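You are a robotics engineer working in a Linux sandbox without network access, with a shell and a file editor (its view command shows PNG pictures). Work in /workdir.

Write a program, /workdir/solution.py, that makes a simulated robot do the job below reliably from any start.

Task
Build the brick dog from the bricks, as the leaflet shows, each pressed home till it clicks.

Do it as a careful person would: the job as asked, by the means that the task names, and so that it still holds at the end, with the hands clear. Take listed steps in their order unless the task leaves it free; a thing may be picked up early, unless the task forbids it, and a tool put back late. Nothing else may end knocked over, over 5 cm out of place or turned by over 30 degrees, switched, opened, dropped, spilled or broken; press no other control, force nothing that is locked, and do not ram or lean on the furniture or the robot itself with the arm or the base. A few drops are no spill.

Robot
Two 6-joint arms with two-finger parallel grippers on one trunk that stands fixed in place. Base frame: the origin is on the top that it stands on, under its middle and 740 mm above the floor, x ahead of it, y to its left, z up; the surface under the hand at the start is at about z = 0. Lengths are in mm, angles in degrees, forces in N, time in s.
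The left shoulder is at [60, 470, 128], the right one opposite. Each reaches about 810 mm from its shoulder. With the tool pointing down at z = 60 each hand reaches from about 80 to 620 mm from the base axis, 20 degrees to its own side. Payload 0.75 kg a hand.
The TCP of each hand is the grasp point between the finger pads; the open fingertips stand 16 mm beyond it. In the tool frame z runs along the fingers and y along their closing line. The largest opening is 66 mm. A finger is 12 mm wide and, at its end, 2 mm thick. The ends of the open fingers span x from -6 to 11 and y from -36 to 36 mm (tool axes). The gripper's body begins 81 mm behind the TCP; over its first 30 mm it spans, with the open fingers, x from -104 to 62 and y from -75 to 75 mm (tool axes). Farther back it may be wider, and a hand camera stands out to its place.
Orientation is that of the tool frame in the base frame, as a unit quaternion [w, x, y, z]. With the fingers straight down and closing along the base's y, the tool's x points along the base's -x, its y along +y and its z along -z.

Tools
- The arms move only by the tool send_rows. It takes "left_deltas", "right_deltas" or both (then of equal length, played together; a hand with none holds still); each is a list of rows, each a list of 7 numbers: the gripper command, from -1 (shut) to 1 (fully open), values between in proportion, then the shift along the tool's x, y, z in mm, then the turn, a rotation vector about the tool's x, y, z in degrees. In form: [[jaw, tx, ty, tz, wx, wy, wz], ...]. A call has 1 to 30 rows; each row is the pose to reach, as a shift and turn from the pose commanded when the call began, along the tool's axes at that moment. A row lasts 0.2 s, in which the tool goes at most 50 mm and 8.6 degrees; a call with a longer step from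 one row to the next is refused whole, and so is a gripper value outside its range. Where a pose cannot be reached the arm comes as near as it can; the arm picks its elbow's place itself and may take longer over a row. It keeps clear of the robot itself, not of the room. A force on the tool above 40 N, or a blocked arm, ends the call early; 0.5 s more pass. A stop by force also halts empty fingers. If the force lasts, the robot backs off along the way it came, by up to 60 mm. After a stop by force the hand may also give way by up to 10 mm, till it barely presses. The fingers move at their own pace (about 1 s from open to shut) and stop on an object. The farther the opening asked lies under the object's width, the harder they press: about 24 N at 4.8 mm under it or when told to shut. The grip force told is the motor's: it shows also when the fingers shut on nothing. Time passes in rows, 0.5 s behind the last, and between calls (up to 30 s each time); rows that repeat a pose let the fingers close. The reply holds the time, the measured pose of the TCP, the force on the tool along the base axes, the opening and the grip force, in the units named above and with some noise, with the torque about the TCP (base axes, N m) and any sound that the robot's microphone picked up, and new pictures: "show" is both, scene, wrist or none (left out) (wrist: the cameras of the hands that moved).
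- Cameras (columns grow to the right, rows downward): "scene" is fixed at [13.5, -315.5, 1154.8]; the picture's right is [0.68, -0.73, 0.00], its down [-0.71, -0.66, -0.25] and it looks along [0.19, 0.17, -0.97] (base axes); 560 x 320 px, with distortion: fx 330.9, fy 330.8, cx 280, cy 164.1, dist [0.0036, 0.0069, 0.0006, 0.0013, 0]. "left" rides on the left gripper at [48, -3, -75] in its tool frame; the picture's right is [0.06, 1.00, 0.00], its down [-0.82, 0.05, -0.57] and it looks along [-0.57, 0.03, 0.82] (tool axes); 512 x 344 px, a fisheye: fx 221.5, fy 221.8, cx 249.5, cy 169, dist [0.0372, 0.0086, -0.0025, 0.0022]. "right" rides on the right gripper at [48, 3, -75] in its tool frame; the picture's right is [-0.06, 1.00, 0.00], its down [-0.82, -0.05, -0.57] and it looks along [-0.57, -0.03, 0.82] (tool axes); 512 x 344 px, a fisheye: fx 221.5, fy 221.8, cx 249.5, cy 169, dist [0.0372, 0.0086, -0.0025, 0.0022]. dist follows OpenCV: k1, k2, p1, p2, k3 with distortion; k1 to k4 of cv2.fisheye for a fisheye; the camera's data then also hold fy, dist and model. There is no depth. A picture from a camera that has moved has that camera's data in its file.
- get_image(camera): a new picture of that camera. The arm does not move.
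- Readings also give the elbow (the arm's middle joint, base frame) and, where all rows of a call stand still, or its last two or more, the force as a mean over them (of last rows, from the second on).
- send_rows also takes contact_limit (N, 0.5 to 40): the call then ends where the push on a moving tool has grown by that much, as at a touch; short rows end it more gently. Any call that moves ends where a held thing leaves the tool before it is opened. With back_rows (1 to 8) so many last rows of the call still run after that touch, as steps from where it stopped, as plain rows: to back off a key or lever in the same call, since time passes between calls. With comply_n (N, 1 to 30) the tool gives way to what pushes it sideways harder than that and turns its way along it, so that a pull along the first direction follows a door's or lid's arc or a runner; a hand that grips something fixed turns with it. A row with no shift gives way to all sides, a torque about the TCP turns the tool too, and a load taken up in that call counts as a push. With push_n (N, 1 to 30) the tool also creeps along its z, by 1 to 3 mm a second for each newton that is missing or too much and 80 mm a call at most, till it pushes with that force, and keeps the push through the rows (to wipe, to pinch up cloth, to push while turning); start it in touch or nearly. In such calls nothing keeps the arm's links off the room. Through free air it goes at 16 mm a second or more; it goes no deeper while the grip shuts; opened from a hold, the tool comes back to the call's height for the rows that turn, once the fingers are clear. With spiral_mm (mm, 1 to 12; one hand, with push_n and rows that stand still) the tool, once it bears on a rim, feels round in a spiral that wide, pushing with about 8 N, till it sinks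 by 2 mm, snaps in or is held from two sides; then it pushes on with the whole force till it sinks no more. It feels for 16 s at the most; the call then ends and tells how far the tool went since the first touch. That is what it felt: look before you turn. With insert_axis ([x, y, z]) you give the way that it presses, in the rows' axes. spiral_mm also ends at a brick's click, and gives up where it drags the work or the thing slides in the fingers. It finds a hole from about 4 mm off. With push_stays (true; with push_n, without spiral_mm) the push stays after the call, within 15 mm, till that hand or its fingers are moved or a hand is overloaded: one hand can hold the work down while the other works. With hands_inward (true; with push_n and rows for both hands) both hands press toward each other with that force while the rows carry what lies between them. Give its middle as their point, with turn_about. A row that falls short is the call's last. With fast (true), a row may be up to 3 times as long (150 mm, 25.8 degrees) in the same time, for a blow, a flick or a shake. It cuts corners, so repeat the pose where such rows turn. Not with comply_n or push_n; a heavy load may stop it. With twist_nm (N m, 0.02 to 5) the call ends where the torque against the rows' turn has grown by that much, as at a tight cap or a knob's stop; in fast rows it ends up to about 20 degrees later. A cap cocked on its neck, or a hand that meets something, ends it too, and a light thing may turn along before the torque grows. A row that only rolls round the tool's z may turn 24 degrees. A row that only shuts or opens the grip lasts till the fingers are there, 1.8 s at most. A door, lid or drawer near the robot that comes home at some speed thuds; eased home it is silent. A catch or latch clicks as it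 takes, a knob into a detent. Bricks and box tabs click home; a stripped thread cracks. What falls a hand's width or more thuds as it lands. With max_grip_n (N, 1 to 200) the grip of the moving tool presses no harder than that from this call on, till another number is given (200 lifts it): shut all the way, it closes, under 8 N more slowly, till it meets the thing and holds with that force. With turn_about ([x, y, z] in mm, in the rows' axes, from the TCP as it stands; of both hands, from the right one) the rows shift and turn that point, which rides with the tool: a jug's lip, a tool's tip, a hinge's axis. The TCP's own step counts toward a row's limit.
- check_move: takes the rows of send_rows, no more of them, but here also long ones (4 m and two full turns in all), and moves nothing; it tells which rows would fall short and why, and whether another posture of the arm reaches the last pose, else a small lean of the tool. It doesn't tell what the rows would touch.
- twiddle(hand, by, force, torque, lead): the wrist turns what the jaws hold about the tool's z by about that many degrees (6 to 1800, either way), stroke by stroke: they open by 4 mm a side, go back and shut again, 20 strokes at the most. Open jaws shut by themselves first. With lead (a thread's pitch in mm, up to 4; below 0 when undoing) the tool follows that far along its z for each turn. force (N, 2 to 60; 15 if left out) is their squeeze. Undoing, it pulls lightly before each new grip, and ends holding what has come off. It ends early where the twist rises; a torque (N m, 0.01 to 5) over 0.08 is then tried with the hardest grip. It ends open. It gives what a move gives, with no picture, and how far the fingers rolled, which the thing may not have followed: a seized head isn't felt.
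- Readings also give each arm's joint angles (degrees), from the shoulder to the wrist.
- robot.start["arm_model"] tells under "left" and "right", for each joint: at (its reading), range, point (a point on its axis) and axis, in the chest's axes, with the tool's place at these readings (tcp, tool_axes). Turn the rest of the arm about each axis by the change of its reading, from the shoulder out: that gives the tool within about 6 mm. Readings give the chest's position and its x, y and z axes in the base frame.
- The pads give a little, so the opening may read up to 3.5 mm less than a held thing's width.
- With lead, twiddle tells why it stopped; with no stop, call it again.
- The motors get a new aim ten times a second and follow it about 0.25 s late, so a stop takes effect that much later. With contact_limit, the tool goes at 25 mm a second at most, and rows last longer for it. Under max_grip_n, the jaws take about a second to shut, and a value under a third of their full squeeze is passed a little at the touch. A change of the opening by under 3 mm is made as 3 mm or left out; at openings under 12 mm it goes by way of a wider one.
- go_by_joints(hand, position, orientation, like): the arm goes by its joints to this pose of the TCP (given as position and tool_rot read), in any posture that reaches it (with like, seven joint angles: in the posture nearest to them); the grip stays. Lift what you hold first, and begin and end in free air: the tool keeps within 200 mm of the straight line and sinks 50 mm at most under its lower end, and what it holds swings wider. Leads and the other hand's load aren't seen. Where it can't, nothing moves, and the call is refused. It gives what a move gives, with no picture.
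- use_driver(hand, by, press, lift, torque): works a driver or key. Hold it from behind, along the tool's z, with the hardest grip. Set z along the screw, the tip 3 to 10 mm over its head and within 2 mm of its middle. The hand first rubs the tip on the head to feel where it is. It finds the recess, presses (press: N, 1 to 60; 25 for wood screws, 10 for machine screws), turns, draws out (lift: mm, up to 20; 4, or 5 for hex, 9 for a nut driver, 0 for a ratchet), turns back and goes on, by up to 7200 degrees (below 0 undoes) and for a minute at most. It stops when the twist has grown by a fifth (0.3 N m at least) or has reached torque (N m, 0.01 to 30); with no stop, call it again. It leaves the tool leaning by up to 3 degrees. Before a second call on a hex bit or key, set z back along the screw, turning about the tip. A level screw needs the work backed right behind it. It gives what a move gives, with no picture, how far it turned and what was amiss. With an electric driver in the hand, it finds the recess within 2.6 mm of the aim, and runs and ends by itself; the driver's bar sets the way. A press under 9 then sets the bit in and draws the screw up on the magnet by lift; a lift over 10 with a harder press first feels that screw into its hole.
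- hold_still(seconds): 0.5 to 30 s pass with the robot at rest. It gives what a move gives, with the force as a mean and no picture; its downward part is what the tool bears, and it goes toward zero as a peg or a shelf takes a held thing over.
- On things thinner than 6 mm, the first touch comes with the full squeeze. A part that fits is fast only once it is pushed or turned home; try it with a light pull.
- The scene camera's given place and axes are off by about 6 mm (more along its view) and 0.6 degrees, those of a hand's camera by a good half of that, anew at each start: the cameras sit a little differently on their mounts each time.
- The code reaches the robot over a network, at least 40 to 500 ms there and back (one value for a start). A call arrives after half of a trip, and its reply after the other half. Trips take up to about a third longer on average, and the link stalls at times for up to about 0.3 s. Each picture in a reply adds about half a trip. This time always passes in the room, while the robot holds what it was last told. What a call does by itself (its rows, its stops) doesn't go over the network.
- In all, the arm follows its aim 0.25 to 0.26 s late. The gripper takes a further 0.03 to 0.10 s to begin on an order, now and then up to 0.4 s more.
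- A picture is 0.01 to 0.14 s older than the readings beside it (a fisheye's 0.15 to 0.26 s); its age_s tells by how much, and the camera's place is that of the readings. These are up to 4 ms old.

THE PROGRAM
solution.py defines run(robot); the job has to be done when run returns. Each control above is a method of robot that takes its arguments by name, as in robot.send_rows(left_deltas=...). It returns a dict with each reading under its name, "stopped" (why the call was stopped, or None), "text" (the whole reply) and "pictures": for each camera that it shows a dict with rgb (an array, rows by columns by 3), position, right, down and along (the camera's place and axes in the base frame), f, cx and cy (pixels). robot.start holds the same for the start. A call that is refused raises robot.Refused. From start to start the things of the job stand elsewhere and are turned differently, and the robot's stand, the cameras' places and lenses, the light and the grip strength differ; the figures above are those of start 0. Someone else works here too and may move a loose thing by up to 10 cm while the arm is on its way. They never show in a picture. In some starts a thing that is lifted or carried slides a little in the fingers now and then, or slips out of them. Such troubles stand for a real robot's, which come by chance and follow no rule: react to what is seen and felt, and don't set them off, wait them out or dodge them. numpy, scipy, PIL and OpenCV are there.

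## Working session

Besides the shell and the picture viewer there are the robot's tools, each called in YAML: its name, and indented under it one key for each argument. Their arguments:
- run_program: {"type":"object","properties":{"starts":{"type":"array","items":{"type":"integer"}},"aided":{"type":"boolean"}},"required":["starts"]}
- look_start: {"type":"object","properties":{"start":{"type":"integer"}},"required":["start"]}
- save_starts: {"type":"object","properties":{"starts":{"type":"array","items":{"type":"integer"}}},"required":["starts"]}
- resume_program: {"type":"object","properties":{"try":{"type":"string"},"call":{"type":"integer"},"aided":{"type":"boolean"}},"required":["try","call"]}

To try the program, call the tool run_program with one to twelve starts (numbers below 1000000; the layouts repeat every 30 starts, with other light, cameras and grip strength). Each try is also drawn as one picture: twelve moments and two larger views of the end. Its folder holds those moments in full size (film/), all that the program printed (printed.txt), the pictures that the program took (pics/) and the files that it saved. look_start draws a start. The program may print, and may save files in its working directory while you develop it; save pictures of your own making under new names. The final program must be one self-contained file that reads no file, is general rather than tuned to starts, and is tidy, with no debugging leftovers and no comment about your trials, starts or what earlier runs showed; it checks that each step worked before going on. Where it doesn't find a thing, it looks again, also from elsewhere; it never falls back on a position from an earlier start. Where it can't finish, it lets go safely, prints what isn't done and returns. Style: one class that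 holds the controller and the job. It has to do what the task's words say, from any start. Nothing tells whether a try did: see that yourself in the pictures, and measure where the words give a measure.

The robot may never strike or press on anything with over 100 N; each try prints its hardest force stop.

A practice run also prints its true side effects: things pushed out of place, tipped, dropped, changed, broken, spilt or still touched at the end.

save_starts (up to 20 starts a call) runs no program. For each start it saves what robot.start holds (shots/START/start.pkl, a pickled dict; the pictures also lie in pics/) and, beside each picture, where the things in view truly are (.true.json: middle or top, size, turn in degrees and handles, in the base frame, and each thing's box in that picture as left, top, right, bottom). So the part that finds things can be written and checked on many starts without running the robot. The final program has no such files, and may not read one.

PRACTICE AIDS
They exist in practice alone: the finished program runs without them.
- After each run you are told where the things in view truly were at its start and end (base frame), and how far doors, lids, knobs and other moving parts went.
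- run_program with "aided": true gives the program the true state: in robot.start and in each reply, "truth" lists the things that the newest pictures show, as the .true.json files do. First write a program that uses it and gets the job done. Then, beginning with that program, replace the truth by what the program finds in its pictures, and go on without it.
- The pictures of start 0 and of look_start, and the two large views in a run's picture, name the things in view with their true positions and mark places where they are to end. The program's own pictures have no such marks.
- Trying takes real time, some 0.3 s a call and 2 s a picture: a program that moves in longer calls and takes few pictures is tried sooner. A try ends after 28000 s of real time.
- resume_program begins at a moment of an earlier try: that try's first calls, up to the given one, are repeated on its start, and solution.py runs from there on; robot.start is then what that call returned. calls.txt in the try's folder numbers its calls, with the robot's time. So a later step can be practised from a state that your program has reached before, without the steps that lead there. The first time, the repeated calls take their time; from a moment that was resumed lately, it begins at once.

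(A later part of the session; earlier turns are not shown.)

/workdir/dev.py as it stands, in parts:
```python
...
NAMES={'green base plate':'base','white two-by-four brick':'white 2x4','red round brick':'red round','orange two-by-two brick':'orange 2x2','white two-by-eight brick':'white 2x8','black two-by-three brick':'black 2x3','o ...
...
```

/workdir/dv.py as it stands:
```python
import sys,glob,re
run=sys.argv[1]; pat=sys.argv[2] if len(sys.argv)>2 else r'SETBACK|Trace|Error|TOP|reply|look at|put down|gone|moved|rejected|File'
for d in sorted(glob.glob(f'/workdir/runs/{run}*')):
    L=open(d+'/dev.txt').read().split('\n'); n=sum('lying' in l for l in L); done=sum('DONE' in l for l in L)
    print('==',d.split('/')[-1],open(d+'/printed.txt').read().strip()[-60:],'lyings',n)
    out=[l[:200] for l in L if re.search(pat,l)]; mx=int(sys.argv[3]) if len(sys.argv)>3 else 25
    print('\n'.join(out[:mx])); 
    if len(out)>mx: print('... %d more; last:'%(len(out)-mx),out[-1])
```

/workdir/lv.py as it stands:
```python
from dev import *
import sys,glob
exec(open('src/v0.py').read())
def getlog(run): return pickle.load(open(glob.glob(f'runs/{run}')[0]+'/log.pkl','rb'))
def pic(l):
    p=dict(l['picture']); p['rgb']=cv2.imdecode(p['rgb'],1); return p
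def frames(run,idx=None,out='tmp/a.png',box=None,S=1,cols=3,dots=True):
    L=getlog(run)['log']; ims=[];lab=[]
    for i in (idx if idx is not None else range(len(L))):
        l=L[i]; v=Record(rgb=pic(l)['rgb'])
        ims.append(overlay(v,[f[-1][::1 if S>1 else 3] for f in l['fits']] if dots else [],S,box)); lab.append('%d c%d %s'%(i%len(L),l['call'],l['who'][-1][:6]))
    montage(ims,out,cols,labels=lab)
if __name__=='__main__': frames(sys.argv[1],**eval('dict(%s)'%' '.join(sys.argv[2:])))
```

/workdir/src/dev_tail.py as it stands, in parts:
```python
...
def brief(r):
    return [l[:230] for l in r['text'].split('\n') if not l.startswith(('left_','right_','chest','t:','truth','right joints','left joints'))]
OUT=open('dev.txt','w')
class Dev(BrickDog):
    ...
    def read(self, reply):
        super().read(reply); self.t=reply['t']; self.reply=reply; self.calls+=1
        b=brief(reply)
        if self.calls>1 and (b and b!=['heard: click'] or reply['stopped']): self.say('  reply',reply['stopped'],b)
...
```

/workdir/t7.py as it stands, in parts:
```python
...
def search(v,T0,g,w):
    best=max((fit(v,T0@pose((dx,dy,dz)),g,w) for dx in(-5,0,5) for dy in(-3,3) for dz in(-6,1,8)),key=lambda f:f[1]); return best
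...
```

run_program:
  starts: [0,1,3,4,5,6]
  aided: true

```text
start 0: the program ran to its end; ended at 2451 s after 5427 calls; force stops 0; side effects: none; picture: runs/025_start0/film.png
truly, at the start (base frame, mm): green base plate middle [302.0, -206.0, 5.0], turned 89.0 degrees; white two-by-four brick middle [417.0, -166.0, 12.0], turned 79.0 degrees; white two-by-four brick middle [180.0, -271.0, 12.0], turned 28.0 degrees; red round brick middle [248.0, -575.0, 12.0], turned -33.0 degrees; orange two-by-two brick middle [161.0, -353.0, 12.0], turned -154.0 degrees; orange two-by-two brick middle [300.0, -417.0, 12.0], turned 51.0 degrees; white two-by-eight brick middle [100.0, -116.0, 12.0], turned 19.0 degrees; orange two-by-two brick middle [314.0, -637.0, 12.0], turned -177.0 degrees; black two-by-three brick middle [162.0, 131.0, 12.0], turned 53.0 degrees; orange two-by-three brick middle [327.0, -61.0, 12.0], turned 41.0 degrees; orange two-by-two sloped brick middle [240.0, 117.0, 12.0], turned 65.0 degrees; blue two-by-three building plate middle [389.0, -401.0, 5.0], turned -170.0 degrees; white one-by-two brick middle [303.0, 122.0, 12.0], turned -92.0 degrees; white two-by-four brick middle [423.0, -288.0, 12.0], turned -121.0 degrees; orange two-by-four brick middle [282.0, 270.0, 12.0], turned 83.0 degrees; black round plate middle [178.0, -500.0, 5.0], turned 95.0 degrees
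truly, at the end (base frame, mm): green base plate middle [295.0, -225.0, 5.0], turned 89.0 degrees; white two-by-four brick middle [296.0, -193.0, 18.0], turned -1.0 degrees; red round brick middle [297.0, -145.0, 18.0], turned -1.0 degrees; orange two-by-two brick middle [296.0, -193.0, 37.0], turned 89.0 degrees; black two-by-three brick middle [295.0, -249.0, 76.0], turned 89.0 degrees; white one-by-two brick middle [293.0, -297.0, 114.0], turned 179.0 degrees; orange two-by-four brick middle [296.0, -209.0, 121.0], turned -1.0 degrees; black round plate middle [327.0, -56.0, 5.0], turned -26.0 degrees; orange two-by-two brick middle [543.0, 267.0, 12.0], turned 76.0 degrees; black two-by-two sloped brick middle [506.0, 144.0, 12.0], turned -88.0 degrees; black two-by-two sloped brick middle [337.0, 52.0, 12.0], turned -132.0 degrees; brown dog picture middle [292.0, 490.0, 16.0], turned -90.0 degrees; black dog picture middle [292.0, 380.0, 16.0], turned -90.0 degrees; spotted dog picture middle [219.0, 490.0, 16.0], turned -90.0 degrees; card rest middle [344.0, 435.0, 8.0], turned -90.0 degrees; golden dog picture middle [219.0, 380.0, 16.0], turned -90.0 degrees
parts 14 clicks 14 t 2451.0 cpu 285

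start 1: the program ran to its end; ended at 1625 s after 894 calls; force stops 1, the hardest at 42 N; side effects: beagle is still touched; picture: runs/025_start1/film.png
truly, at the start (base frame, mm): green base plate middle [322.0, -6.0, 5.0], turned -93.0 degrees; white two-by-four brick middle [179.0, -53.0, 12.0], turned -53.0 degrees; white two-by-four brick middle [424.0, -215.0, 12.0], turned 106.0 degrees; red round brick middle [326.0, -209.0, 12.0], turned -128.0 degrees; orange two-by-two brick middle [258.0, -372.0, 12.0], turned -96.0 degrees; orange two-by-two brick middle [181.0, -171.0, 12.0], turned 37.0 degrees; white two-by-eight brick middle [492.0, 328.0, 12.0], turned -110.0 degrees; orange two-by-two brick middle [115.0, -186.0, 12.0], turned 105.0 degrees; black two-by-three brick middle [443.0, -87.0, 12.0], turned -13.0 degrees; orange two-by-three brick middle [331.0, 231.0, 12.0], turned 55.0 degrees; orange two-by-two sloped brick middle [242.0, 160.0, 12.0], turned -127.0 degrees; blue two-by-three building plate middle [99.0, -268.0, 5.0], turned 138.0 degrees; white one-by-two brick middle [364.0, 306.0, 12.0], turned 171.0 degrees; white two-by-four brick middle [230.0, -469.0, 12.0], turned 177.0 degrees; orange two-by-four brick middle [193.0, 300.0, 12.0], turned -77.0 degrees; black round plate middle [419.0, -414.0, 5.0], turned -66.0 degrees
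truly, at the end (base frame, mm): green base plate middle [325.0, -11.0, 5.0], turned -92.0 degrees; white two-by-four brick middle [327.0, 53.0, 18.0], turned -2.0 degrees; white two-by-four brick middle [324.0, -43.0, 18.0], turned -2.0 degrees; red round brick middle [322.0, -91.0, 18.0], turned -92.0 degrees; orange two-by-two brick middle [321.0, -27.0, 141.0], turned -92.0 degrees; orange two-by-two brick middle [324.0, -43.0, 37.0], turned -2.0 degrees; white two-by-eight brick middle [325.0, 5.0, 57.0], turned 88.0 degrees; orange two-by-two brick middle [327.0, 53.0, 76.0], turned 88.0 degrees; black two-by-three brick middle [326.0, 13.0, 76.0], turned 88.0 degrees; orange two-by-three brick middle [324.0, -35.0, 76.0], turned 88.0 degrees; orange two-by-two sloped brick middle [327.0, 53.0, 95.0], turned -92.0 degrees; blue two-by-three building plate middle [324.0, -35.0, 89.0], turned 88.0 degrees; white one-by-two brick middle [327.0, 61.0, 114.0], turned 178.0 degrees; white two-by-four brick middle [323.0, -43.0, 101.0], turned -92.0 degrees; orange two-by-four brick middle [323.0, -27.0, 122.0], turned 178.0 degrees; black round plate middle [323.0, -59.0, 114.0], turned -2.0 degrees
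parts 17 clicks 17 t 1624.5 cpu 128

start 3: the program ran to its end; ended at 1623 s after 1340 calls; force stops 1, the hardest at 41 N; side effects: none; picture: runs/025_start3/film.png
truly, at the start (base frame, mm): green base plate middle [68.0, -169.0, 5.0], turned -170.0 degrees; white two-by-four brick middle [319.0, -462.0, 12.0], turned -21.0 degrees; white two-by-four brick middle [279.0, -610.0, 12.0], turned -31.0 degrees; red round brick middle [257.0, -355.0, 12.0], turned -100.0 degrees; orange two-by-two brick middle [224.0, -526.0, 12.0], turned -27.0 degrees; orange two-by-two brick middle [377.0, -569.0, 12.0], turned -113.0 degrees; white two-by-eight brick middle [402.0, -55.0, 12.0], turned 11.0 degrees; orange two-by-two brick middle [298.0, -222.0, 12.0], turned 82.0 degrees; black two-by-three brick middle [365.0, -209.0, 12.0], turned 116.0 degrees; orange two-by-three brick middle [160.0, 40.0, 12.0], turned -62.0 degrees; orange two-by-two sloped brick middle [329.0, 49.0, 12.0], turned -111.0 degrees; blue two-by-three building plate middle [-12.0, -338.0, 5.0], turned 75.0 degrees; white one-by-two brick middle [329.0, -149.0, 12.0], turned -148.0 degrees; white two-by-four brick middle [378.0, -384.0, 12.0], turned 175.0 degrees; orange two-by-four brick middle [413.0, 173.0, 12.0], turned 22.0 degrees; black round plate middle [402.0, -274.0, 5.0], turned 58.0 degrees
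truly, at the end (base frame, mm): green base plate middle [63.0, -192.0, 5.0], turned -170.0 degrees; white two-by-four brick middle [94.0, -187.0, 18.0], turned 100.0 degrees; white two-by-four brick middle [95.0, -187.0, 101.0], turned 10.0 degrees; red round brick middle [142.0, -179.0, 18.0], turned -170.0 degrees; white two-by-eight brick middle [47.0, -195.0, 57.0], turned 10.0 degrees; orange two-by-two brick middle [95.0, -187.0, 37.0], turned 100.0 degrees; black two-by-three brick middle [39.0, -196.0, 76.0], turned 10.0 degrees; orange two-by-three brick middle [87.0, -188.0, 76.0], turned -170.0 degrees; orange two-by-two sloped brick middle [0.0, -203.0, 95.0], turned 10.0 degrees; white one-by-two brick middle [-8.0, -205.0, 114.0], turned 100.0 degrees; white two-by-four brick middle [0.0, -203.0, 18.0], turned -80.0 degrees; black round plate middle [110.0, -184.0, 114.0], turned 10.0 degrees; orange two-by-two brick middle [79.0, -189.0, 140.0], turned -80.0 degrees; black two-by-two sloped brick middle [73.0, -158.0, 140.0], turned 100.0 degrees; black two-by-two sloped brick middle [84.0, -220.0, 141.0], turned -80.0 degrees; brown dog picture middle [292.0, 440.0, 16.0], turned -90.0 degrees
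parts 18 clicks 18 t 1622.7 cpu 140

start 4: the program ran to its end; ended at 3980 s after 20592 calls; force stops 1, the hardest at 42 N; side effects: none; picture: runs/025_start4/film.png
truly, at the start (base frame, mm): green base plate middle [186.0, -194.0, 5.0], turned 41.0 degrees; white two-by-four brick middle [441.0, -153.0, 12.0], turned 99.0 degrees; white two-by-four brick middle [356.0, -229.0, 12.0], turned 88.0 degrees; red round brick middle [214.0, -452.0, 12.0], turned 74.0 degrees; orange two-by-two brick middle [116.0, -357.0, 12.0], turned -138.0 degrees; orange two-by-two brick middle [421.0, -227.0, 12.0], turned 16.0 degrees; white two-by-eight brick middle [177.0, 196.0, 12.0], turned -64.0 degrees; orange two-by-two brick middle [217.0, -328.0, 12.0], turned -72.0 degrees; black two-by-three brick middle [372.0, -119.0, 12.0], turned -110.0 degrees; orange two-by-three brick middle [425.0, 113.0, 12.0], turned -48.0 degrees; orange two-by-two sloped brick middle [273.0, 260.0, 12.0], turned 170.0 degrees; blue two-by-three building plate middle [316.0, -375.0, 5.0], turned -116.0 degrees; white one-by-two brick middle [252.0, 61.0, 12.0], turned -158.0 degrees; white two-by-four brick middle [461.0, -404.0, 12.0], turned 157.0 degrees; orange two-by-four brick middle [276.0, 345.0, 12.0], turned -174.0 degrees; black round plate middle [393.0, -511.0, 5.0], turned -130.0 degrees
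truly, at the end (base frame, mm): green base plate middle [186.0, -197.0, 5.0], turned 41.0 degrees; white two-by-four brick middle [441.0, -153.0, 12.0], turned 99.0 degrees; white two-by-four brick middle [210.0, -175.0, 18.0], turned 131.0 degrees; red round brick middle [246.0, -144.0, 18.0], turned 132.0 degrees; orange two-by-two brick middle [191.0, -358.0, 12.0], turned -149.0 degrees; orange two-by-two brick middle [138.0, -239.0, 37.0], turned 131.0 degrees; white two-by-eight brick middle [174.0, -207.0, 57.0], turned 41.0 degrees; orange two-by-two brick middle [210.0, -175.0, 37.0], turned -48.0 degrees; black two-by-three brick middle [372.0, -119.0, 12.0], turned -110.0 degrees; orange two-by-three brick middle [125.0, 20.0, 12.0], turned -59.0 degrees; orange two-by-two sloped brick middle [273.0, 260.0, 12.0], turned 170.0 degrees; blue two-by-three building plate middle [316.0, -375.0, 5.0], turned -116.0 degrees; white one-by-two brick middle [252.0, 61.0, 12.0], turned -158.0 degrees; white two-by-four brick middle [138.0, -239.0, 18.0], turned -49.0 degrees; orange two-by-four brick middle [276.0, 345.0, 12.0], turned -174.0 degrees; black round plate middle [393.0, -511.0, 5.0], turned -130.0 degrees
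parts 6 clicks 6 t 3980.0 cpu 727

start 5: the program ran to its end; ended at 3851 s after 10790 calls; force stops 0; side effects: none; picture: runs/025_start5/film.png
truly, at the start (base frame, mm): green base plate middle [271.0, -93.0, 5.0], turned 22.0 degrees; white two-by-four brick middle [283.0, -384.0, 12.0], turned -158.0 degrees; white two-by-four brick middle [355.0, -214.0, 12.0], turned 16.0 degrees; red round brick middle [437.0, -54.0, 12.0], turned -157.0 degrees; orange two-by-two brick middle [354.0, -317.0, 12.0], turned 9.0 degrees; orange two-by-two brick middle [82.0, -329.0, 12.0], turned -72.0 degrees; white two-by-eight brick middle [286.0, 73.0, 12.0], turned 51.0 degrees; orange two-by-two brick middle [180.0, -316.0, 12.0], turned 100.0 degrees; black two-by-three brick middle [308.0, 191.0, 12.0], turned -36.0 degrees; orange two-by-three brick middle [461.0, 75.0, 12.0], turned 58.0 degrees; orange two-by-two sloped brick middle [195.0, 257.0, 12.0], turned 83.0 degrees; blue two-by-three building plate middle [455.0, -414.0, 5.0], turned 111.0 degrees; white one-by-two brick middle [536.0, 247.0, 12.0], turned -38.0 degrees; white two-by-four brick middle [469.0, -275.0, 12.0], turned -76.0 degrees; orange two-by-four brick middle [110.0, 159.0, 12.0], turned -66.0 degrees; black round plate middle [273.0, -553.0, 5.0], turned 126.0 degrees
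truly, at the end (base frame, mm): green base plate middle [269.0, -93.0, 5.0], turned 22.0 degrees; white two-by-four brick middle [209.0, -116.0, 18.0], turned -68.0 degrees; white two-by-four brick middle [298.0, -81.0, 18.0], turned 112.0 degrees; red round brick middle [343.0, -63.0, 18.0], turned 112.0 degrees; orange two-by-two brick middle [209.0, -116.0, 37.0], turned 22.0 degrees; orange two-by-two brick middle [209.0, -116.0, 76.0], turned -158.0 degrees; white two-by-eight brick middle [254.0, -98.0, 57.0], turned 22.0 degrees; orange two-by-two brick middle [298.0, -81.0, 37.0], turned -158.0 degrees; black two-by-three brick middle [246.0, -101.0, 76.0], turned -158.0 degrees; orange two-by-three brick middle [291.0, -84.0, 76.0], turned 22.0 degrees; orange two-by-two sloped brick middle [209.0, -116.0, 95.0], turned 22.0 degrees; blue two-by-three building plate middle [291.0, -84.0, 89.0], turned 22.0 degrees; white one-by-two brick middle [202.0, -119.0, 114.0], turned 112.0 degrees; white two-by-four brick middle [298.0, -81.0, 101.0], turned -158.0 degrees; orange two-by-four brick middle [283.0, -86.0, 121.0], turned -68.0 degrees; black round plate middle [313.0, -75.0, 114.0], turned 22.0 degrees
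parts 18 clicks 18 t 3850.8 cpu 495

start 6: the program ran to its end; ended at 1023 s after 3863 calls; force stops 0; side effects: beagle is still touched; picture: runs/025_start6/film.png
truly, at the start (base frame, mm): green base plate middle [311.0, -112.0, 5.0], turned -88.0 degrees; white two-by-four brick middle [471.0, -307.0, 12.0], turned -94.0 degrees; white two-by-four brick middle [507.0, -454.0, 12.0], turned -38.0 degrees; red round brick middle [244.0, -517.0, 12.0], turned 116.0 degrees; orange two-by-two brick middle [352.0, -245.0, 12.0], turned -110.0 degrees; orange two-by-two brick middle [405.0, -504.0, 12.0], turned -49.0 degrees; white two-by-eight brick middle [405.0, 107.0, 12.0], turned -111.0 degrees; orange two-by-two brick middle [463.0, -63.0, 12.0], turned 41.0 degrees; black two-by-three brick middle [178.0, 12.0, 12.0], turned 96.0 degrees; orange two-by-three brick middle [319.0, 41.0, 12.0], turned -109.0 degrees; orange two-by-two sloped brick middle [303.0, 345.0, 12.0], turned -16.0 degrees; blue two-by-three building plate middle [281.0, -265.0, 5.0], turned 120.0 degrees; white one-by-two brick middle [392.0, -30.0, 12.0], turned 56.0 degrees; white two-by-four brick middle [282.0, -366.0, 12.0], turned 112.0 degrees; orange two-by-four brick middle [568.0, 195.0, 12.0], turned 79.0 degrees; black round plate middle [157.0, -190.0, 5.0], turned -128.0 degrees
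truly, at the end (base frame, mm): green base plate middle [311.0, -116.0, 5.0], turned -88.0 degrees; white two-by-four brick middle [310.0, -84.0, 18.0], turned -178.0 degrees; white two-by-four brick middle [314.0, -180.0, 18.0], turned 2.0 degrees; red round brick middle [308.0, -36.0, 18.0], turned 92.0 degrees; orange two-by-two brick middle [314.0, -180.0, 37.0], turned -88.0 degrees; orange two-by-two brick middle [310.0, -84.0, 37.0], turned -88.0 degrees; white two-by-eight brick middle [99.0, -38.0, 82.0], turned -60.0 degrees; orange two-by-two brick middle [463.0, -63.0, 12.0], turned 41.0 degrees; black two-by-three brick middle [178.0, 12.0, 12.0], turned 96.0 degrees; orange two-by-three brick middle [319.0, 41.0, 12.0], turned -109.0 degrees; orange two-by-two sloped brick middle [303.0, 345.0, 12.0], turned -16.0 degrees; blue two-by-three building plate middle [281.0, -265.0, 5.0], turned 120.0 degrees; white one-by-two brick middle [392.0, -30.0, 12.0], turned 56.0 degrees; white two-by-four brick middle [282.0, -366.0, 12.0], turned 112.0 degrees; orange two-by-four brick middle [568.0, 195.0, 12.0], turned 79.0 degrees; black round plate middle [157.0, -190.0, 5.0], turned -128.0 degrees
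parts 5 clicks 5 t 565.8 cpu 232
```

```bash
cd /workdir; python dv.py 025 'SETBACK|Trace|Error|TOP|reply|gone|moved|rejected|UNSEEN|SURVEYED|File' 28 | cut -c1-170
```

```text
== 025_start0 parts 14 clicks 14 t 2451.0 cpu 285 lyings 39
[26 70] SURVEYED ['black 2x3', 'black round', 'black slope', 'black slope', 'blue plate', 'orange 2x2', 'orange 2x2', 'orange 2x2', 'orange 2x2', 'orange 2x3', 'orange 2x
[28 79]   gone white 1x2 [ 540.57 -268.21  -85.19] False
[83 186] TOP PRESS standing [-0.09  0.09  2.28 -0.11  0.35 -0.06]
[288 634] TOP PRESS standing [-0.67  0.13  1.92 -0.15 -0.29  0.05]
[539 1985]   reply None ["right hand out of reach, approached as far as the arm can: row 1 (row 1: the arm would meet the robot's body; short by 7.0 mm and 0.0 degrees)"]
[539 1985] SETBACK a move was stopped
[616 2153] SETBACK the black round does not find its studs
[663 2246] TOP PRESS standing [-1.97  0.71  0.22  0.    0.08 -0.04]
[663 2246] SETBACK the black round has come off again
[689 2328] SURVEYED ['black round', 'black slope', 'black slope', 'black slope', 'orange 2x2'] unknown 15
[724 2441] SURVEYED ['black round', 'black slope', 'black slope', 'black slope', 'orange 2x2'] unknown 16
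[727 2451] Traceback (most recent call last):
  File "solution.py", line 1564, in run
  File "solution.py", line 1472, in build
  File "solution.py", line 1447, in advance
  File "solution.py", line 1098, in find
  File "solution.py", line 1546, in survey
    super().survey(); self.say('SURVEYED',sorted(t.kind for t in self.loose if t.known),'unknown',sum(not t.known for t in self.loose))
  File "solution.py", line 1055, in survey
    raise RuntimeError('a piece is nowhere to be seen')
RuntimeError: a piece is nowhere to be seen
== 025_start1 parts 17 clicks 17 t 1624.5 cpu 128 lyings 40
[26 74] SURVEYED ['black round', 'black slope', 'black slope', 'blue plate', 'orange 2x2', 'orange 2x2', 'orange 2x2', 'orange 2x2', 'orange 2x3', 'orange 2x4', 'orange s
[27 85]   gone white 1x2 [ 586.2  -179.16   83.14] False
[115 272] TOP PRESS standing [-0.12  0.2   0.23  0.12  0.48 -0.32]
[188 433] TOP PRESS standing [-0.54  0.22  2.82  0.4  -1.31  0.63]
[200 453]   reply stopped in row 1 (left hand): the force on the tool passed its limit at 42 N (the readings are from after the stop); the commanded pose is now the measu
[201 454]   reply None ['stops so far: 1, the hardest at 42 N']
[202 456]   reply None ['stops so far: 1, the hardest at 42 N']
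[203 458]   reply None ['stops so far: 1, the hardest at 42 N']
[204 459]   reply None ['stops so far: 1, the hardest at 42 N']
[205 459] TOP PRESS standing [-0.43  0.    2.65  0.29 -1.34  0.35]
[206 462]   reply None ['stops so far: 1, the hardest at 42 N']
[207 466]   reply None ['stops so far: 1, the hardest at 42 N']
[208 469]   reply None ['stops so far: 1, the hardest at 42 N']
[209 472]   reply None ['stops so far: 1, the hardest at 42 N']
[210 475]   reply None ['stops so far: 1, the hardest at 42 N']
[211 477]   reply None ['stops so far: 1, the hardest at 42 N']
[212 478]   reply None ['stops so far: 1, the hardest at 42 N']
[213 479]   reply None ['heard: click', 'stops so far: 1, the hardest at 42 N']
[214 480]   reply None ['stops so far: 1, the hardest at 42 N']
[215 482]   reply None ['stops so far: 1, the hardest at 42 N']
[216 488]   reply None ['stops so far: 1, the hardest at 42 N']
[217 492]   reply None ['stops so far: 1, the hardest at 42 N']
[218 495]   reply None ['stops so far: 1, the hardest at 42 N']
[218 495]   gone orange 2x2 [ 109.93 -185.43   14.89] False
[219 500]   reply None ['stops so far: 1, the hardest at 42 N']
[220 502]   reply None ['stops so far: 1, the hardest at 42 N']
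[221 504]   reply None ['stops so far: 1, the hardest at 42 N']
[222 507]   reply None ['stops so far: 1, the hardest at 42 N']
... 445 more; last:   File "solution.py", line 1478, in build
== 025_start3 parts 18 clicks 18 t 1622.7 cpu 140 lyings 30
[26 70] SURVEYED ['black 2x3', 'black round', 'black slope', 'black slope', 'blue plate', 'orange 2x2', 'orange 2x2', 'orange 2x2', 'orange 2x2', 'orange 2x3', 'orange 2x
[83 189]   gone red round [ 257.38 -353.91  -10.53] False
[193 460] SURVEYED ['black 2x3', 'black round', 'black slope', 'black slope', 'blue plate', 'orange 2x2', 'orange 2x2', 'orange 2x3', 'orange 2x4', 'orange slope', 'white
[224 566] SURVEYED ['black 2x3', 'black round', 'black slope', 'black slope', 'blue plate', 'orange 2x2', 'orange 2x2', 'orange 2x3', 'orange 2x4', 'orange slope', 'white
[261 661]   dog moved [  67.   -173.24  370.62] [  67.17 -180.29   13.1 ]
[368 881] TOP PRESS standing [ 0.27 -0.21 -0.35 -1.31 -0.29 -0.16]
[428 1011] TOP PRESS standing [-1.04 -0.13  0.91 -0.41  2.39 -0.12]
[439 1026]   reply stopped in row 1 (right hand): the force on the tool passed its limit at 41 N (the readings are from after the stop); the commanded pose is now the mea
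[440 1027]   reply None ['stops so far: 1, the hardest at 41 N']
[441 1029]   reply None ['stops so far: 1, the hardest at 41 N']
[442 1034]   reply None ['stops so far: 1, the hardest at 41 N']
[443 1035]   reply None ['stops so far: 1, the hardest at 41 N']
[445 1038]   reply None ['stops so far: 1, the hardest at 41 N']
[446 1039]   reply None ['stops so far: 1, the hardest at 41 N']
[447 1042]   reply None ['stops so far: 1, the hardest at 41 N']
[448 1046]   reply None ['stops so far: 1, the hardest at 41 N']
[449 1047]   reply None ['stops so far: 1, the hardest at 41 N']
[450 1049]   reply None ['stops so far: 1, the hardest at 41 N']
[451 1055]   reply None ['stops so far: 1, the hardest at 41 N']
[452 1057]   reply None ['stops so far: 1, the hardest at 41 N']
[453 1059]   reply None ['stops so far: 1, the hardest at 41 N']
[454 1063]   reply None ['stops so far: 1, the hardest at 41 N']
[455 1066]   reply None ['stops so far: 1, the hardest at 41 N']
[456 1069]   reply None ['stops so far: 1, the hardest at 41 N']
[457 1072]   reply None ['stops so far: 1, the hardest at 41 N']
[458 1075]   reply None ['stops so far: 1, the hardest at 41 N']
[459 1078]   reply None ['stops so far: 1, the hardest at 41 N']
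[460 1081]   reply None ['stops so far: 1, the hardest at 41 N']
... 210 more; last: [669 1623]   reply None ['stops so far: 1, the hardest at 41 N']
== 025_start4 parts 6 clicks 6 t 3980.0 cpu 727 lyings 8
[26 70] SURVEYED ['black 2x3', 'black round', 'black slope', 'black slope', 'blue plate', 'orange 2x2', 'orange 2x2', 'orange 2x2', 'orange 2x3', 'orange 2x4', 'orange sl
[28 86]   gone white 1x2 [ 603.04 -243.15   76.2 ] False
[54 134] TOP PRESS standing [-0.32  0.2   2.7  -0.65  0.18 -0.05]
[122 268] TOP PRESS standing [-0.02 -0.07  0.66  0.01 -0.55  0.27]
[133 284]   reply stopped in row 1 (right hand): the force on the tool passed its limit at 42 N (the readings are from after the stop); the commanded pose is now the meas
[134 285]   reply None ['stops so far: 1, the hardest at 42 N']
[135 287]   reply None ['stops so far: 1, the hardest at 42 N']
[136 293]   reply None ['stops so far: 1, the hardest at 42 N']
[137 294]   reply None ['stops so far: 1, the hardest at 42 N']
[139 296]   reply None ['stops so far: 1, the hardest at 42 N']
[140 298]   reply None ['stops so far: 1, the hardest at 42 N']
[141 301]   reply None ['stops so far: 1, the hardest at 42 N']
[142 305]   reply None ['stops so far: 1, the hardest at 42 N']
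[143 307]   reply None ['stops so far: 1, the hardest at 42 N']
[144 308]   reply None ['stops so far: 1, the hardest at 42 N']
[145 314]   reply None ['stops so far: 1, the hardest at 42 N']
[146 316]   reply None ['stops so far: 1, the hardest at 42 N']
[147 318]   reply None ['stops so far: 1, the hardest at 42 N']
[148 321]   reply None ['stops so far: 1, the hardest at 42 N']
[149 324]   reply None ['stops so far: 1, the hardest at 42 N']
[150 326]   reply None ['stops so far: 1, the hardest at 42 N']
[151 327]   reply None ['stops so far: 1, the hardest at 42 N']
[152 328]   reply None ['stops so far: 1, the hardest at 42 N']
[153 329]   reply None ['stops so far: 1, the hardest at 42 N']
[154 330]   reply None ['stops so far: 1, the hardest at 42 N']
[155 330]   reply None ['stops so far: 1, the hardest at 42 N']
[156 331]   reply None ['heard: click', 'stops so far: 1, the hardest at 42 N']
[157 332]   reply None ['stops so far: 1, the hardest at 42 N']
... 450 more; last:   File "solution.py", line 1478, in build
== 025_start5 parts 18 clicks 18 t 3850.8 cpu 495 lyings 23
[26 71] SURVEYED ['black 2x3', 'black round', 'black slope', 'blue plate', 'orange 2x2', 'orange 2x2', 'orange 2x2', 'orange 2x2', 'orange 2x3', 'orange 2x4', 'orange slo
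[28 80]   gone white 1x2 [ 602.13 -221.16   75.75] False
[148 343]   UNSEEN dog [('held', 0.67, 542), ('base', 0.65, 295)]
[148 343] SETBACK the plate is not where it was
[150 350]   UNSEEN dog [('held', 0.66, 542), ('base', 0.71, 293)]
[150 350] SETBACK the plate is not where it was
[236 794]   dog moved [274.58 -94.57 381.49] [273.45 -93.57  21.27]
[415 1761]   rejected base 0.54 2928 [ 0.13  2.44 -2.83  0.83 -0.07  0.01]
[616 3430]   gone orange 2x4 [114.64 160.73 -65.4 ] False
[673 3572]   reply stopped in row 19 (left hand): the held thing left the tool; the commanded pose is now the measured one ['stopped in row 19 (left hand): the held thing
[673 3572] SETBACK a move was stopped
[688 3616]   reply None ["left hand out of reach, approached as far as the arm can: row 7 (row 7: the arm would meet the robot's body; short by 4.0 mm and 1.0 degrees)"]
[715 3695] SURVEYED ['black slope', 'black slope', 'orange 2x2'] unknown 59
[753 3787]   reply None ['heard: click, pop']
== 025_start6 parts 5 clicks 5 t 565.8 cpu 232 lyings 8
[26 70] SURVEYED ['black 2x3', 'black round', 'blue plate', 'orange 2x2', 'orange 2x2', 'orange 2x2', 'orange 2x2', 'orange 2x3', 'orange 2x4', 'orange slope', 'red round
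[28 80]   gone white 1x2 [ 609.49 -212.35  -78.26] False
[113 260] TOP PRESS standing [ 0.07 -0.21 -0.02  0.06  0.14 -0.18]
[188 449] SETBACK there is no free way
[189 467] SETBACK there is no free way
[190 484] SETBACK there is no free way
[203 530] SETBACK there is no free way
[204 566] SETBACK there is no free way
[204 566] SETBACK there is no free way
[204 566] SETBACK there is no free way
[204 566] SETBACK there is no free way
[204 566] SETBACK there is no free way
[204 566] SETBACK there is no free way
[204 566] SETBACK there is no free way
[204 566] SETBACK there is no free way
[204 566] SETBACK there is no free way
[204 566] SETBACK there is no free way
[204 566] SETBACK there is no free way
[204 566] SETBACK there is no free way
[204 566] SETBACK there is no free way
[204 566] SETBACK there is no free way
[204 566] Traceback (most recent call last):
  File "solution.py", line 1564, in run
  File "solution.py", line 1478, in build
```

View /workdir/runs/025_start5/film.png

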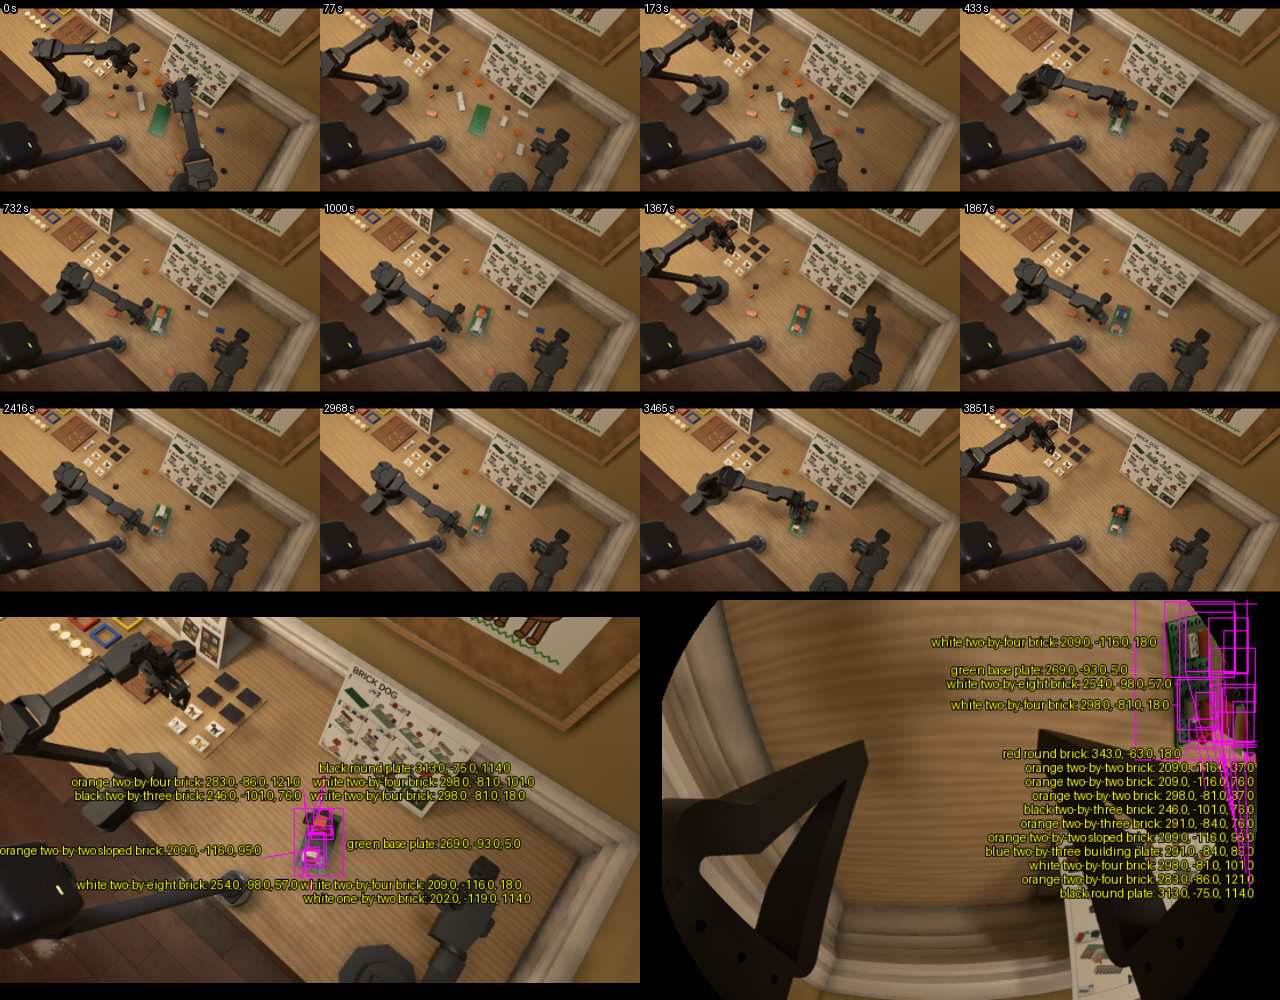

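```bash
cd /workdir; sed -i "s/'right joints','left joints'/'right joints','left joints','stops so far'/" src/dev_tail.py; cat > dd.py <<'E'
import sys,re
L=open('/workdir/runs/%s/dev.txt'%sys.argv[1]).read().split('\n'); a,b=int(sys.argv[2]),int(sys.argv[3]); last=None;n=0
for l in L:
    m=re.match(r'\[(\d+) ',l); c=int(m.group(1)) if m else c
    if a<=c<=b and "None ['stops so far" not in l and (len(sys.argv)<5 or re.search(sys.argv[4],l)):
        k=re.sub(r'^\[.*?\] ','',l)
        if k==last: n+=1; continue
        if n: print('   x',n+1)
        last=k;n=0; print(re.sub(r' +',' ',l)[:150])
E
python dd.py 025_start5 660 800; echo; python dd.py 025_start1 560 900 | head -70
```

```text
[662 3540] press True 4/0.1 9/0.3 12/0.5 12/3.0 18/3.4 5/3.6
[664 3543] DONE 14 black round True right
[664 3543] plan orange 2x2 [474.08 199.86 18.67] left cost 0.0/0.0 yaw 89 z [ 0. 0. -1.] refused 9927
[672 3566] put down
[673 3572] reply stopped in row 19 (left hand): the held thing left the tool; the commanded pose is now the measured one ['stopped in row 19 (left han
[673 3572] SETBACK a move was stopped
[675 3575] look at [-102.53 29.58] 105
[679 3585] look at [-53.78 213.87] 105
[681 3594] look at [-129.38 143.07] 105
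[682 3596] look at [-261.92 83.19] 105
[683 3599] look at [-61.57 365.32] 105
[684 3604] look at [-246.9 221.55] 105
[685 3607] look at [-125.07 194.47] 105
[686 3610] look at [-234.62 292.46] 105
[687 3613] look at [-155.07 437.11] 105
[688 3616] reply None ["left hand out of reach, approached as far as the arm can: row 7 (row 7: the arm would meet the robot's body; short by 4.0 mm a
[715 3695] SURVEYED ['black slope', 'black slope', 'orange 2x2'] unknown 59
[715 3695] plan orange 2x2 [158.26 74.93 -6.03] right cost 0.1/0.0 yaw -90 z [ 0. 0. -1.] refused 9929
[729 3734] lying aside 0.98 above 4.56 [ 0.81 0.53 4.56 0.05 -0.29 -0.04] F 2.7 n 1 m 0.72 0.57
[733 3738] press True 7/1.2 9/1.8 12/4.4 -0/3.9
[735 3741] DONE 15 orange 2x2 True right
[735 3741] plan black slope [ 451.61 -175.16 26.58] right cost 0.3/0.0 yaw 180 z [ 0. 0. -1.] refused 9929
[743 3762] grip 0.52 187 [-1.16 -0.08 -0.83 0.03 -3.42 0.15]
[750 3784] lying aside 1.20 above 4.45 [ 1.07 0.43 4.47 0.23 -0.13 -0.22] F 2.9 n 2 m 0.61 0.59
[753 3787] reply None ['heard: click, pop']
[754 3788] press True 4/4.3 15/4.4 18/5.5 0/5.3
[756 3792] DONE 16 black slope True right
[756 3792] plan black slope [ 263.31 273.98 -149.6 ] left cost 1.9/1.8 yaw 0 z [-0.28 0. -0.96] refused 9929
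[764 3813] grip 0.47 162 [ 0.49 0.19 -1.36 0.09 3.03 -0.14]
[765 3819] grip 0.40 154 [ 1.03 -0.26 0.78 -0.1 6.42 -0.07]
[766 3823] grip 0.44 151 [-0.38 0.1 0.98 -0.05 -9.38 -0.15]
[771 3838] lying aside 0.38 above 2.97 [ 0.36 -0.01 3.03 -0.24 -0.45 0.14] F -4.5 n 2 m 0.51 0.53
[774 3842] press True 1/1.3 7/3.8 -6/3.6
[776 3845] DONE 17 black slope True left


[560 1320] DONE 16 black slope True left
[560 1320] plan black slope [ 104.19 282.41 -119.31] left cost 0.2/0.0 yaw 180 z [ 0. 0. -1.] refused 1
[567 1340] grip 0.49 174 [-1.5 0.2 -0.71 -0.05 -3.43 -0. ]
[567 1340] put down
[568 1346] grip 0.52 179 [ 1.37 -0.12 8.26 -0.17 5.87 -0.07]
[572 1356] at [129.64 0.38 0.11]
[572 1356] plan black slope [129.64 0.38 0.11] left cost 0.1/0.0 yaw 180 z [ 0. 0. -1.] refused 4
[579 1374] grip 0.43 176 [-1.15 0.3 -0.48 0.17 -3.32 0.11]
[579 1374] put down
[584 1444] settle False 3 [-0.7 1.37 -1.78 0.25 0.18 0.05]
[586 1448] at [130.77 -1.47 -90.05]
[586 1448] plan black slope [130.77 -1.47 -90.05] left cost 3.1/1.8 yaw 180 z [ 0.28 0. -0.96] refused 217
[593 1470] grip 0.56 173 [-1.2 0.2 0.37 -0.43 -2.46 0.48]
[595 1478] grip 0.55 170 [ 0.25 0.01 -0.13 0.19 1.87 -0.17]
[596 1482] SETBACK a pose is out of reach
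   x 17
[646 1618] dog moved [318.78 -9.19 627.66] [317.44 -8.27 -92.64]
[647 1622] SETBACK a pose is out of reach
[648 1624] Traceback (most recent call last):
 File "solution.py", line 1564, in run
 try: J.build()
 ~~~~~~~^^
 File "solution.py", line 1478, in build
 raise Setback('the %s is not on' % step.kind)
<run_path>.Setback: the black slope is not on
```

```bash
cd /workdir; cat > tr.py <<'E'
from lv import *
run=sys.argv[1]; a,b=int(sys.argv[2]),int(sys.argv[3]); pat=sys.argv[4]
import re
for l in getlog(run)['log']:
    if a<=l['call']<=b and l['truth']:
        T=l['truth']; T=T if isinstance(T,list) else sum((v if isinstance(v,list) else v['things'] for v in T.values()),[])
        if len(sys.argv)>5: print(T[0]); break
        print(l['call'],l['who'][-1],'; '.join('%s %s %s'%(NAMES.get(t['name'],t['name']),np.round(t['centre'],1),{k:v for k,v in t.items() if k in('yaw','tilt')}) for t in T if re.search(pat,NAMES.get(t['name'],t['name']))))
E
python tr.py 025_start5 743 780 . 1; python tr.py 025_start5 743 780 'orange 2x4|slope|round'; grep -h "pop" runs/025*/dev.txt | cut -c1-100; ls runs/025_start5/film
```

```text
{'name': 'green base plate', 'centre': [268.0, -95.0, 5.0], 'size': [192.0, 96.0, 11.0], 'yaw': 22.0, 'tilt': 0, 'foot_top_z': [0.0, 11.0]}
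743 pick red round [342. -65.  18.] {'yaw': 112.0, 'tilt': 0}; orange slope [ 208. -119.   95.] {'yaw': 22.0, 'tilt': 0}; orange 2x4 [283. -89. 121.] {'yaw': -68.0, 'tilt': 0}; black round [313. -77. 114.] {'yaw': 22.0, 'tilt': 0}
744 take_stock red round [342. -65.  18.] {'yaw': 112.0, 'tilt': 0}; orange slope [ 208. -119.   95.] {'yaw': 22.0, 'tilt': 0}; orange 2x4 [283. -89. 121.] {'yaw': -68.0, 'tilt': 0}; black round [313. -77. 114.] {'yaw': 22.0, 'tilt': 0}
745 take_stock red round [342. -65.  18.] {'yaw': 112.0, 'tilt': 0}; orange slope [ 208. -119.   95.] {'yaw': 22.0, 'tilt': 0}; orange 2x4 [283. -89. 121.] {'yaw': -68.0, 'tilt': 0}; black round [313. -77. 114.] {'yaw': 22.0, 'tilt': 0}
747 take_stock red round [342. -65.  18.] {'yaw': 112.0, 'tilt': 0}; orange slope [ 208. -119.   95.] {'yaw': 22.0, 'tilt': 0}; orange 2x4 [283. -89. 121.] {'yaw': -68.0, 'tilt': 0}; black round [313. -77. 114.] {'yaw': 22.0, 'tilt': 0}
750 take_stock red round [341. -63.  18.] {'yaw': 112.0, 'tilt': 0}; orange slope [ 208. -117.   95.] {'yaw': 22.0, 'tilt': 0}; orange 2x4 [282. -87. 121.] {'yaw': -68.0, 'tilt': 0}; black round [312. -75. 114.] {'yaw': 22.0, 'tilt': 0}
758 scan orange slope [ 209. -117.   95.] {'yaw': 22.0, 'tilt': 0}; orange 2x4 [284. -87. 122.] {'yaw': -68.0, 'tilt': 4}; black round [313. -75. 114.] {'yaw': 22.0, 'tilt': 0}
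759 scan orange slope [ 209. -117.   95.] {'yaw': 22.0, 'tilt': 0}; orange 2x4 [284. -87. 122.] {'yaw': -68.0, 'tilt': 4}; black round [313. -75. 114.] {'yaw': 22.0, 'tilt': 0}
761 pick orange slope [ 209. -117.   95.] {'yaw': 22.0, 'tilt': 0}; orange 2x4 [284. -87. 122.] {'yaw': -68.0, 'tilt': 4}; black round [313. -75. 114.] {'yaw': 22.0, 'tilt': 0}
764 pick orange slope [ 209. -117.   95.] {'yaw': 22.0, 'tilt': 0}; orange 2x4 [284. -87. 122.] {'yaw': -68.0, 'tilt': 4}; black round [313. -75. 114.] {'yaw': 22.0, 'tilt': 0}
765 take_stock red round [343. -63.  18.] {'yaw': 112.0, 'tilt': 0}; orange slope [ 209. -117.   95.] {'yaw': 22.0, 'tilt': 0}; orange 2x4 [284. -87. 122.] {'yaw': -68.0, 'tilt': 4}; black round [313. -75. 114.] {'yaw': 22.0, 'tilt': 0}
766 take_stock red round [343. -63.  18.] {'yaw': 112.0, 'tilt': 0}; orange slope [ 209. -117.   95.] {'yaw': 22.0, 'tilt': 0}; orange 2x4 [284. -87. 122.] {'yaw': -68.0, 'tilt': 4}; black round [313. -75. 114.] {'yaw': 22.0, 'tilt': 0}
768 take_stock red round [343. -63.  18.] {'yaw': 112.0, 'tilt': 0}; orange slope [ 209. -117.   95.] {'yaw': 22.0, 'tilt': 0}; orange 2x4 [284. -87. 122.] {'yaw': -68.0, 'tilt': 4}; black round [313. -75. 114.] {'yaw': 22.0, 'tilt': 0}
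771 take_stock red round [343. -63.  18.] {'yaw': 112.0, 'tilt': 0}; orange slope [ 209. -117.   95.] {'yaw': 22.0, 'tilt': 0}; orange 2x4 [284. -87. 121.] {'yaw': -68.0, 'tilt': 1}; black round [313. -75. 114.] {'yaw': 22.0, 'tilt': 0}
[556 1314]   reply None ['heard: pop', 'stops so far: 1, the hardest at 42 N']
[666 1615]   reply None ['heard: pop', 'stops so far: 1, the hardest at 41 N']
[753 3787]   reply None ['heard: click, pop']
00_0s.png
01_77s.png
02_173s.png
03_433s.png
04_732s.png
05_1000s.png
06_1367s.png
07_1867s.png
08_2416s.png
09_2968s.png
10_3465s.png
11_3851s.png
```

```bash
cd /workdir; cat > fr.py <<'E'
from lv import *
run=sys.argv[1]; calls=eval(sys.argv[2]); kw=eval('dict(%s)'%' '.join(sys.argv[3:]))
L=getlog(run)['log']; idx=[i for i,l in enumerate(L) if l['call'] in calls]
for i in idx: print(L[i]['call'],L[i]['who'][-2:],[(f[0],round(f[1],2),f[2]) for f in L[i]['fits']][:8])
frames(run,idx,**kw)
E
python fr.py 025_start5 "(750,765,771)" "S=2,box=(100,0,400,300),dots=False"
```

```text
750 ['take_stock', 'take_stock'] [('held', 0.61, 189), ('base', 0.59, 1636)]
765 ['take_stock', 'take_stock'] [('held', 0.4, 154), ('base', 0.5, 2846)]
771 ['take_stock', 'take_stock'] [('held', 0.51, 156), ('base', 0.53, 2618)]
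```

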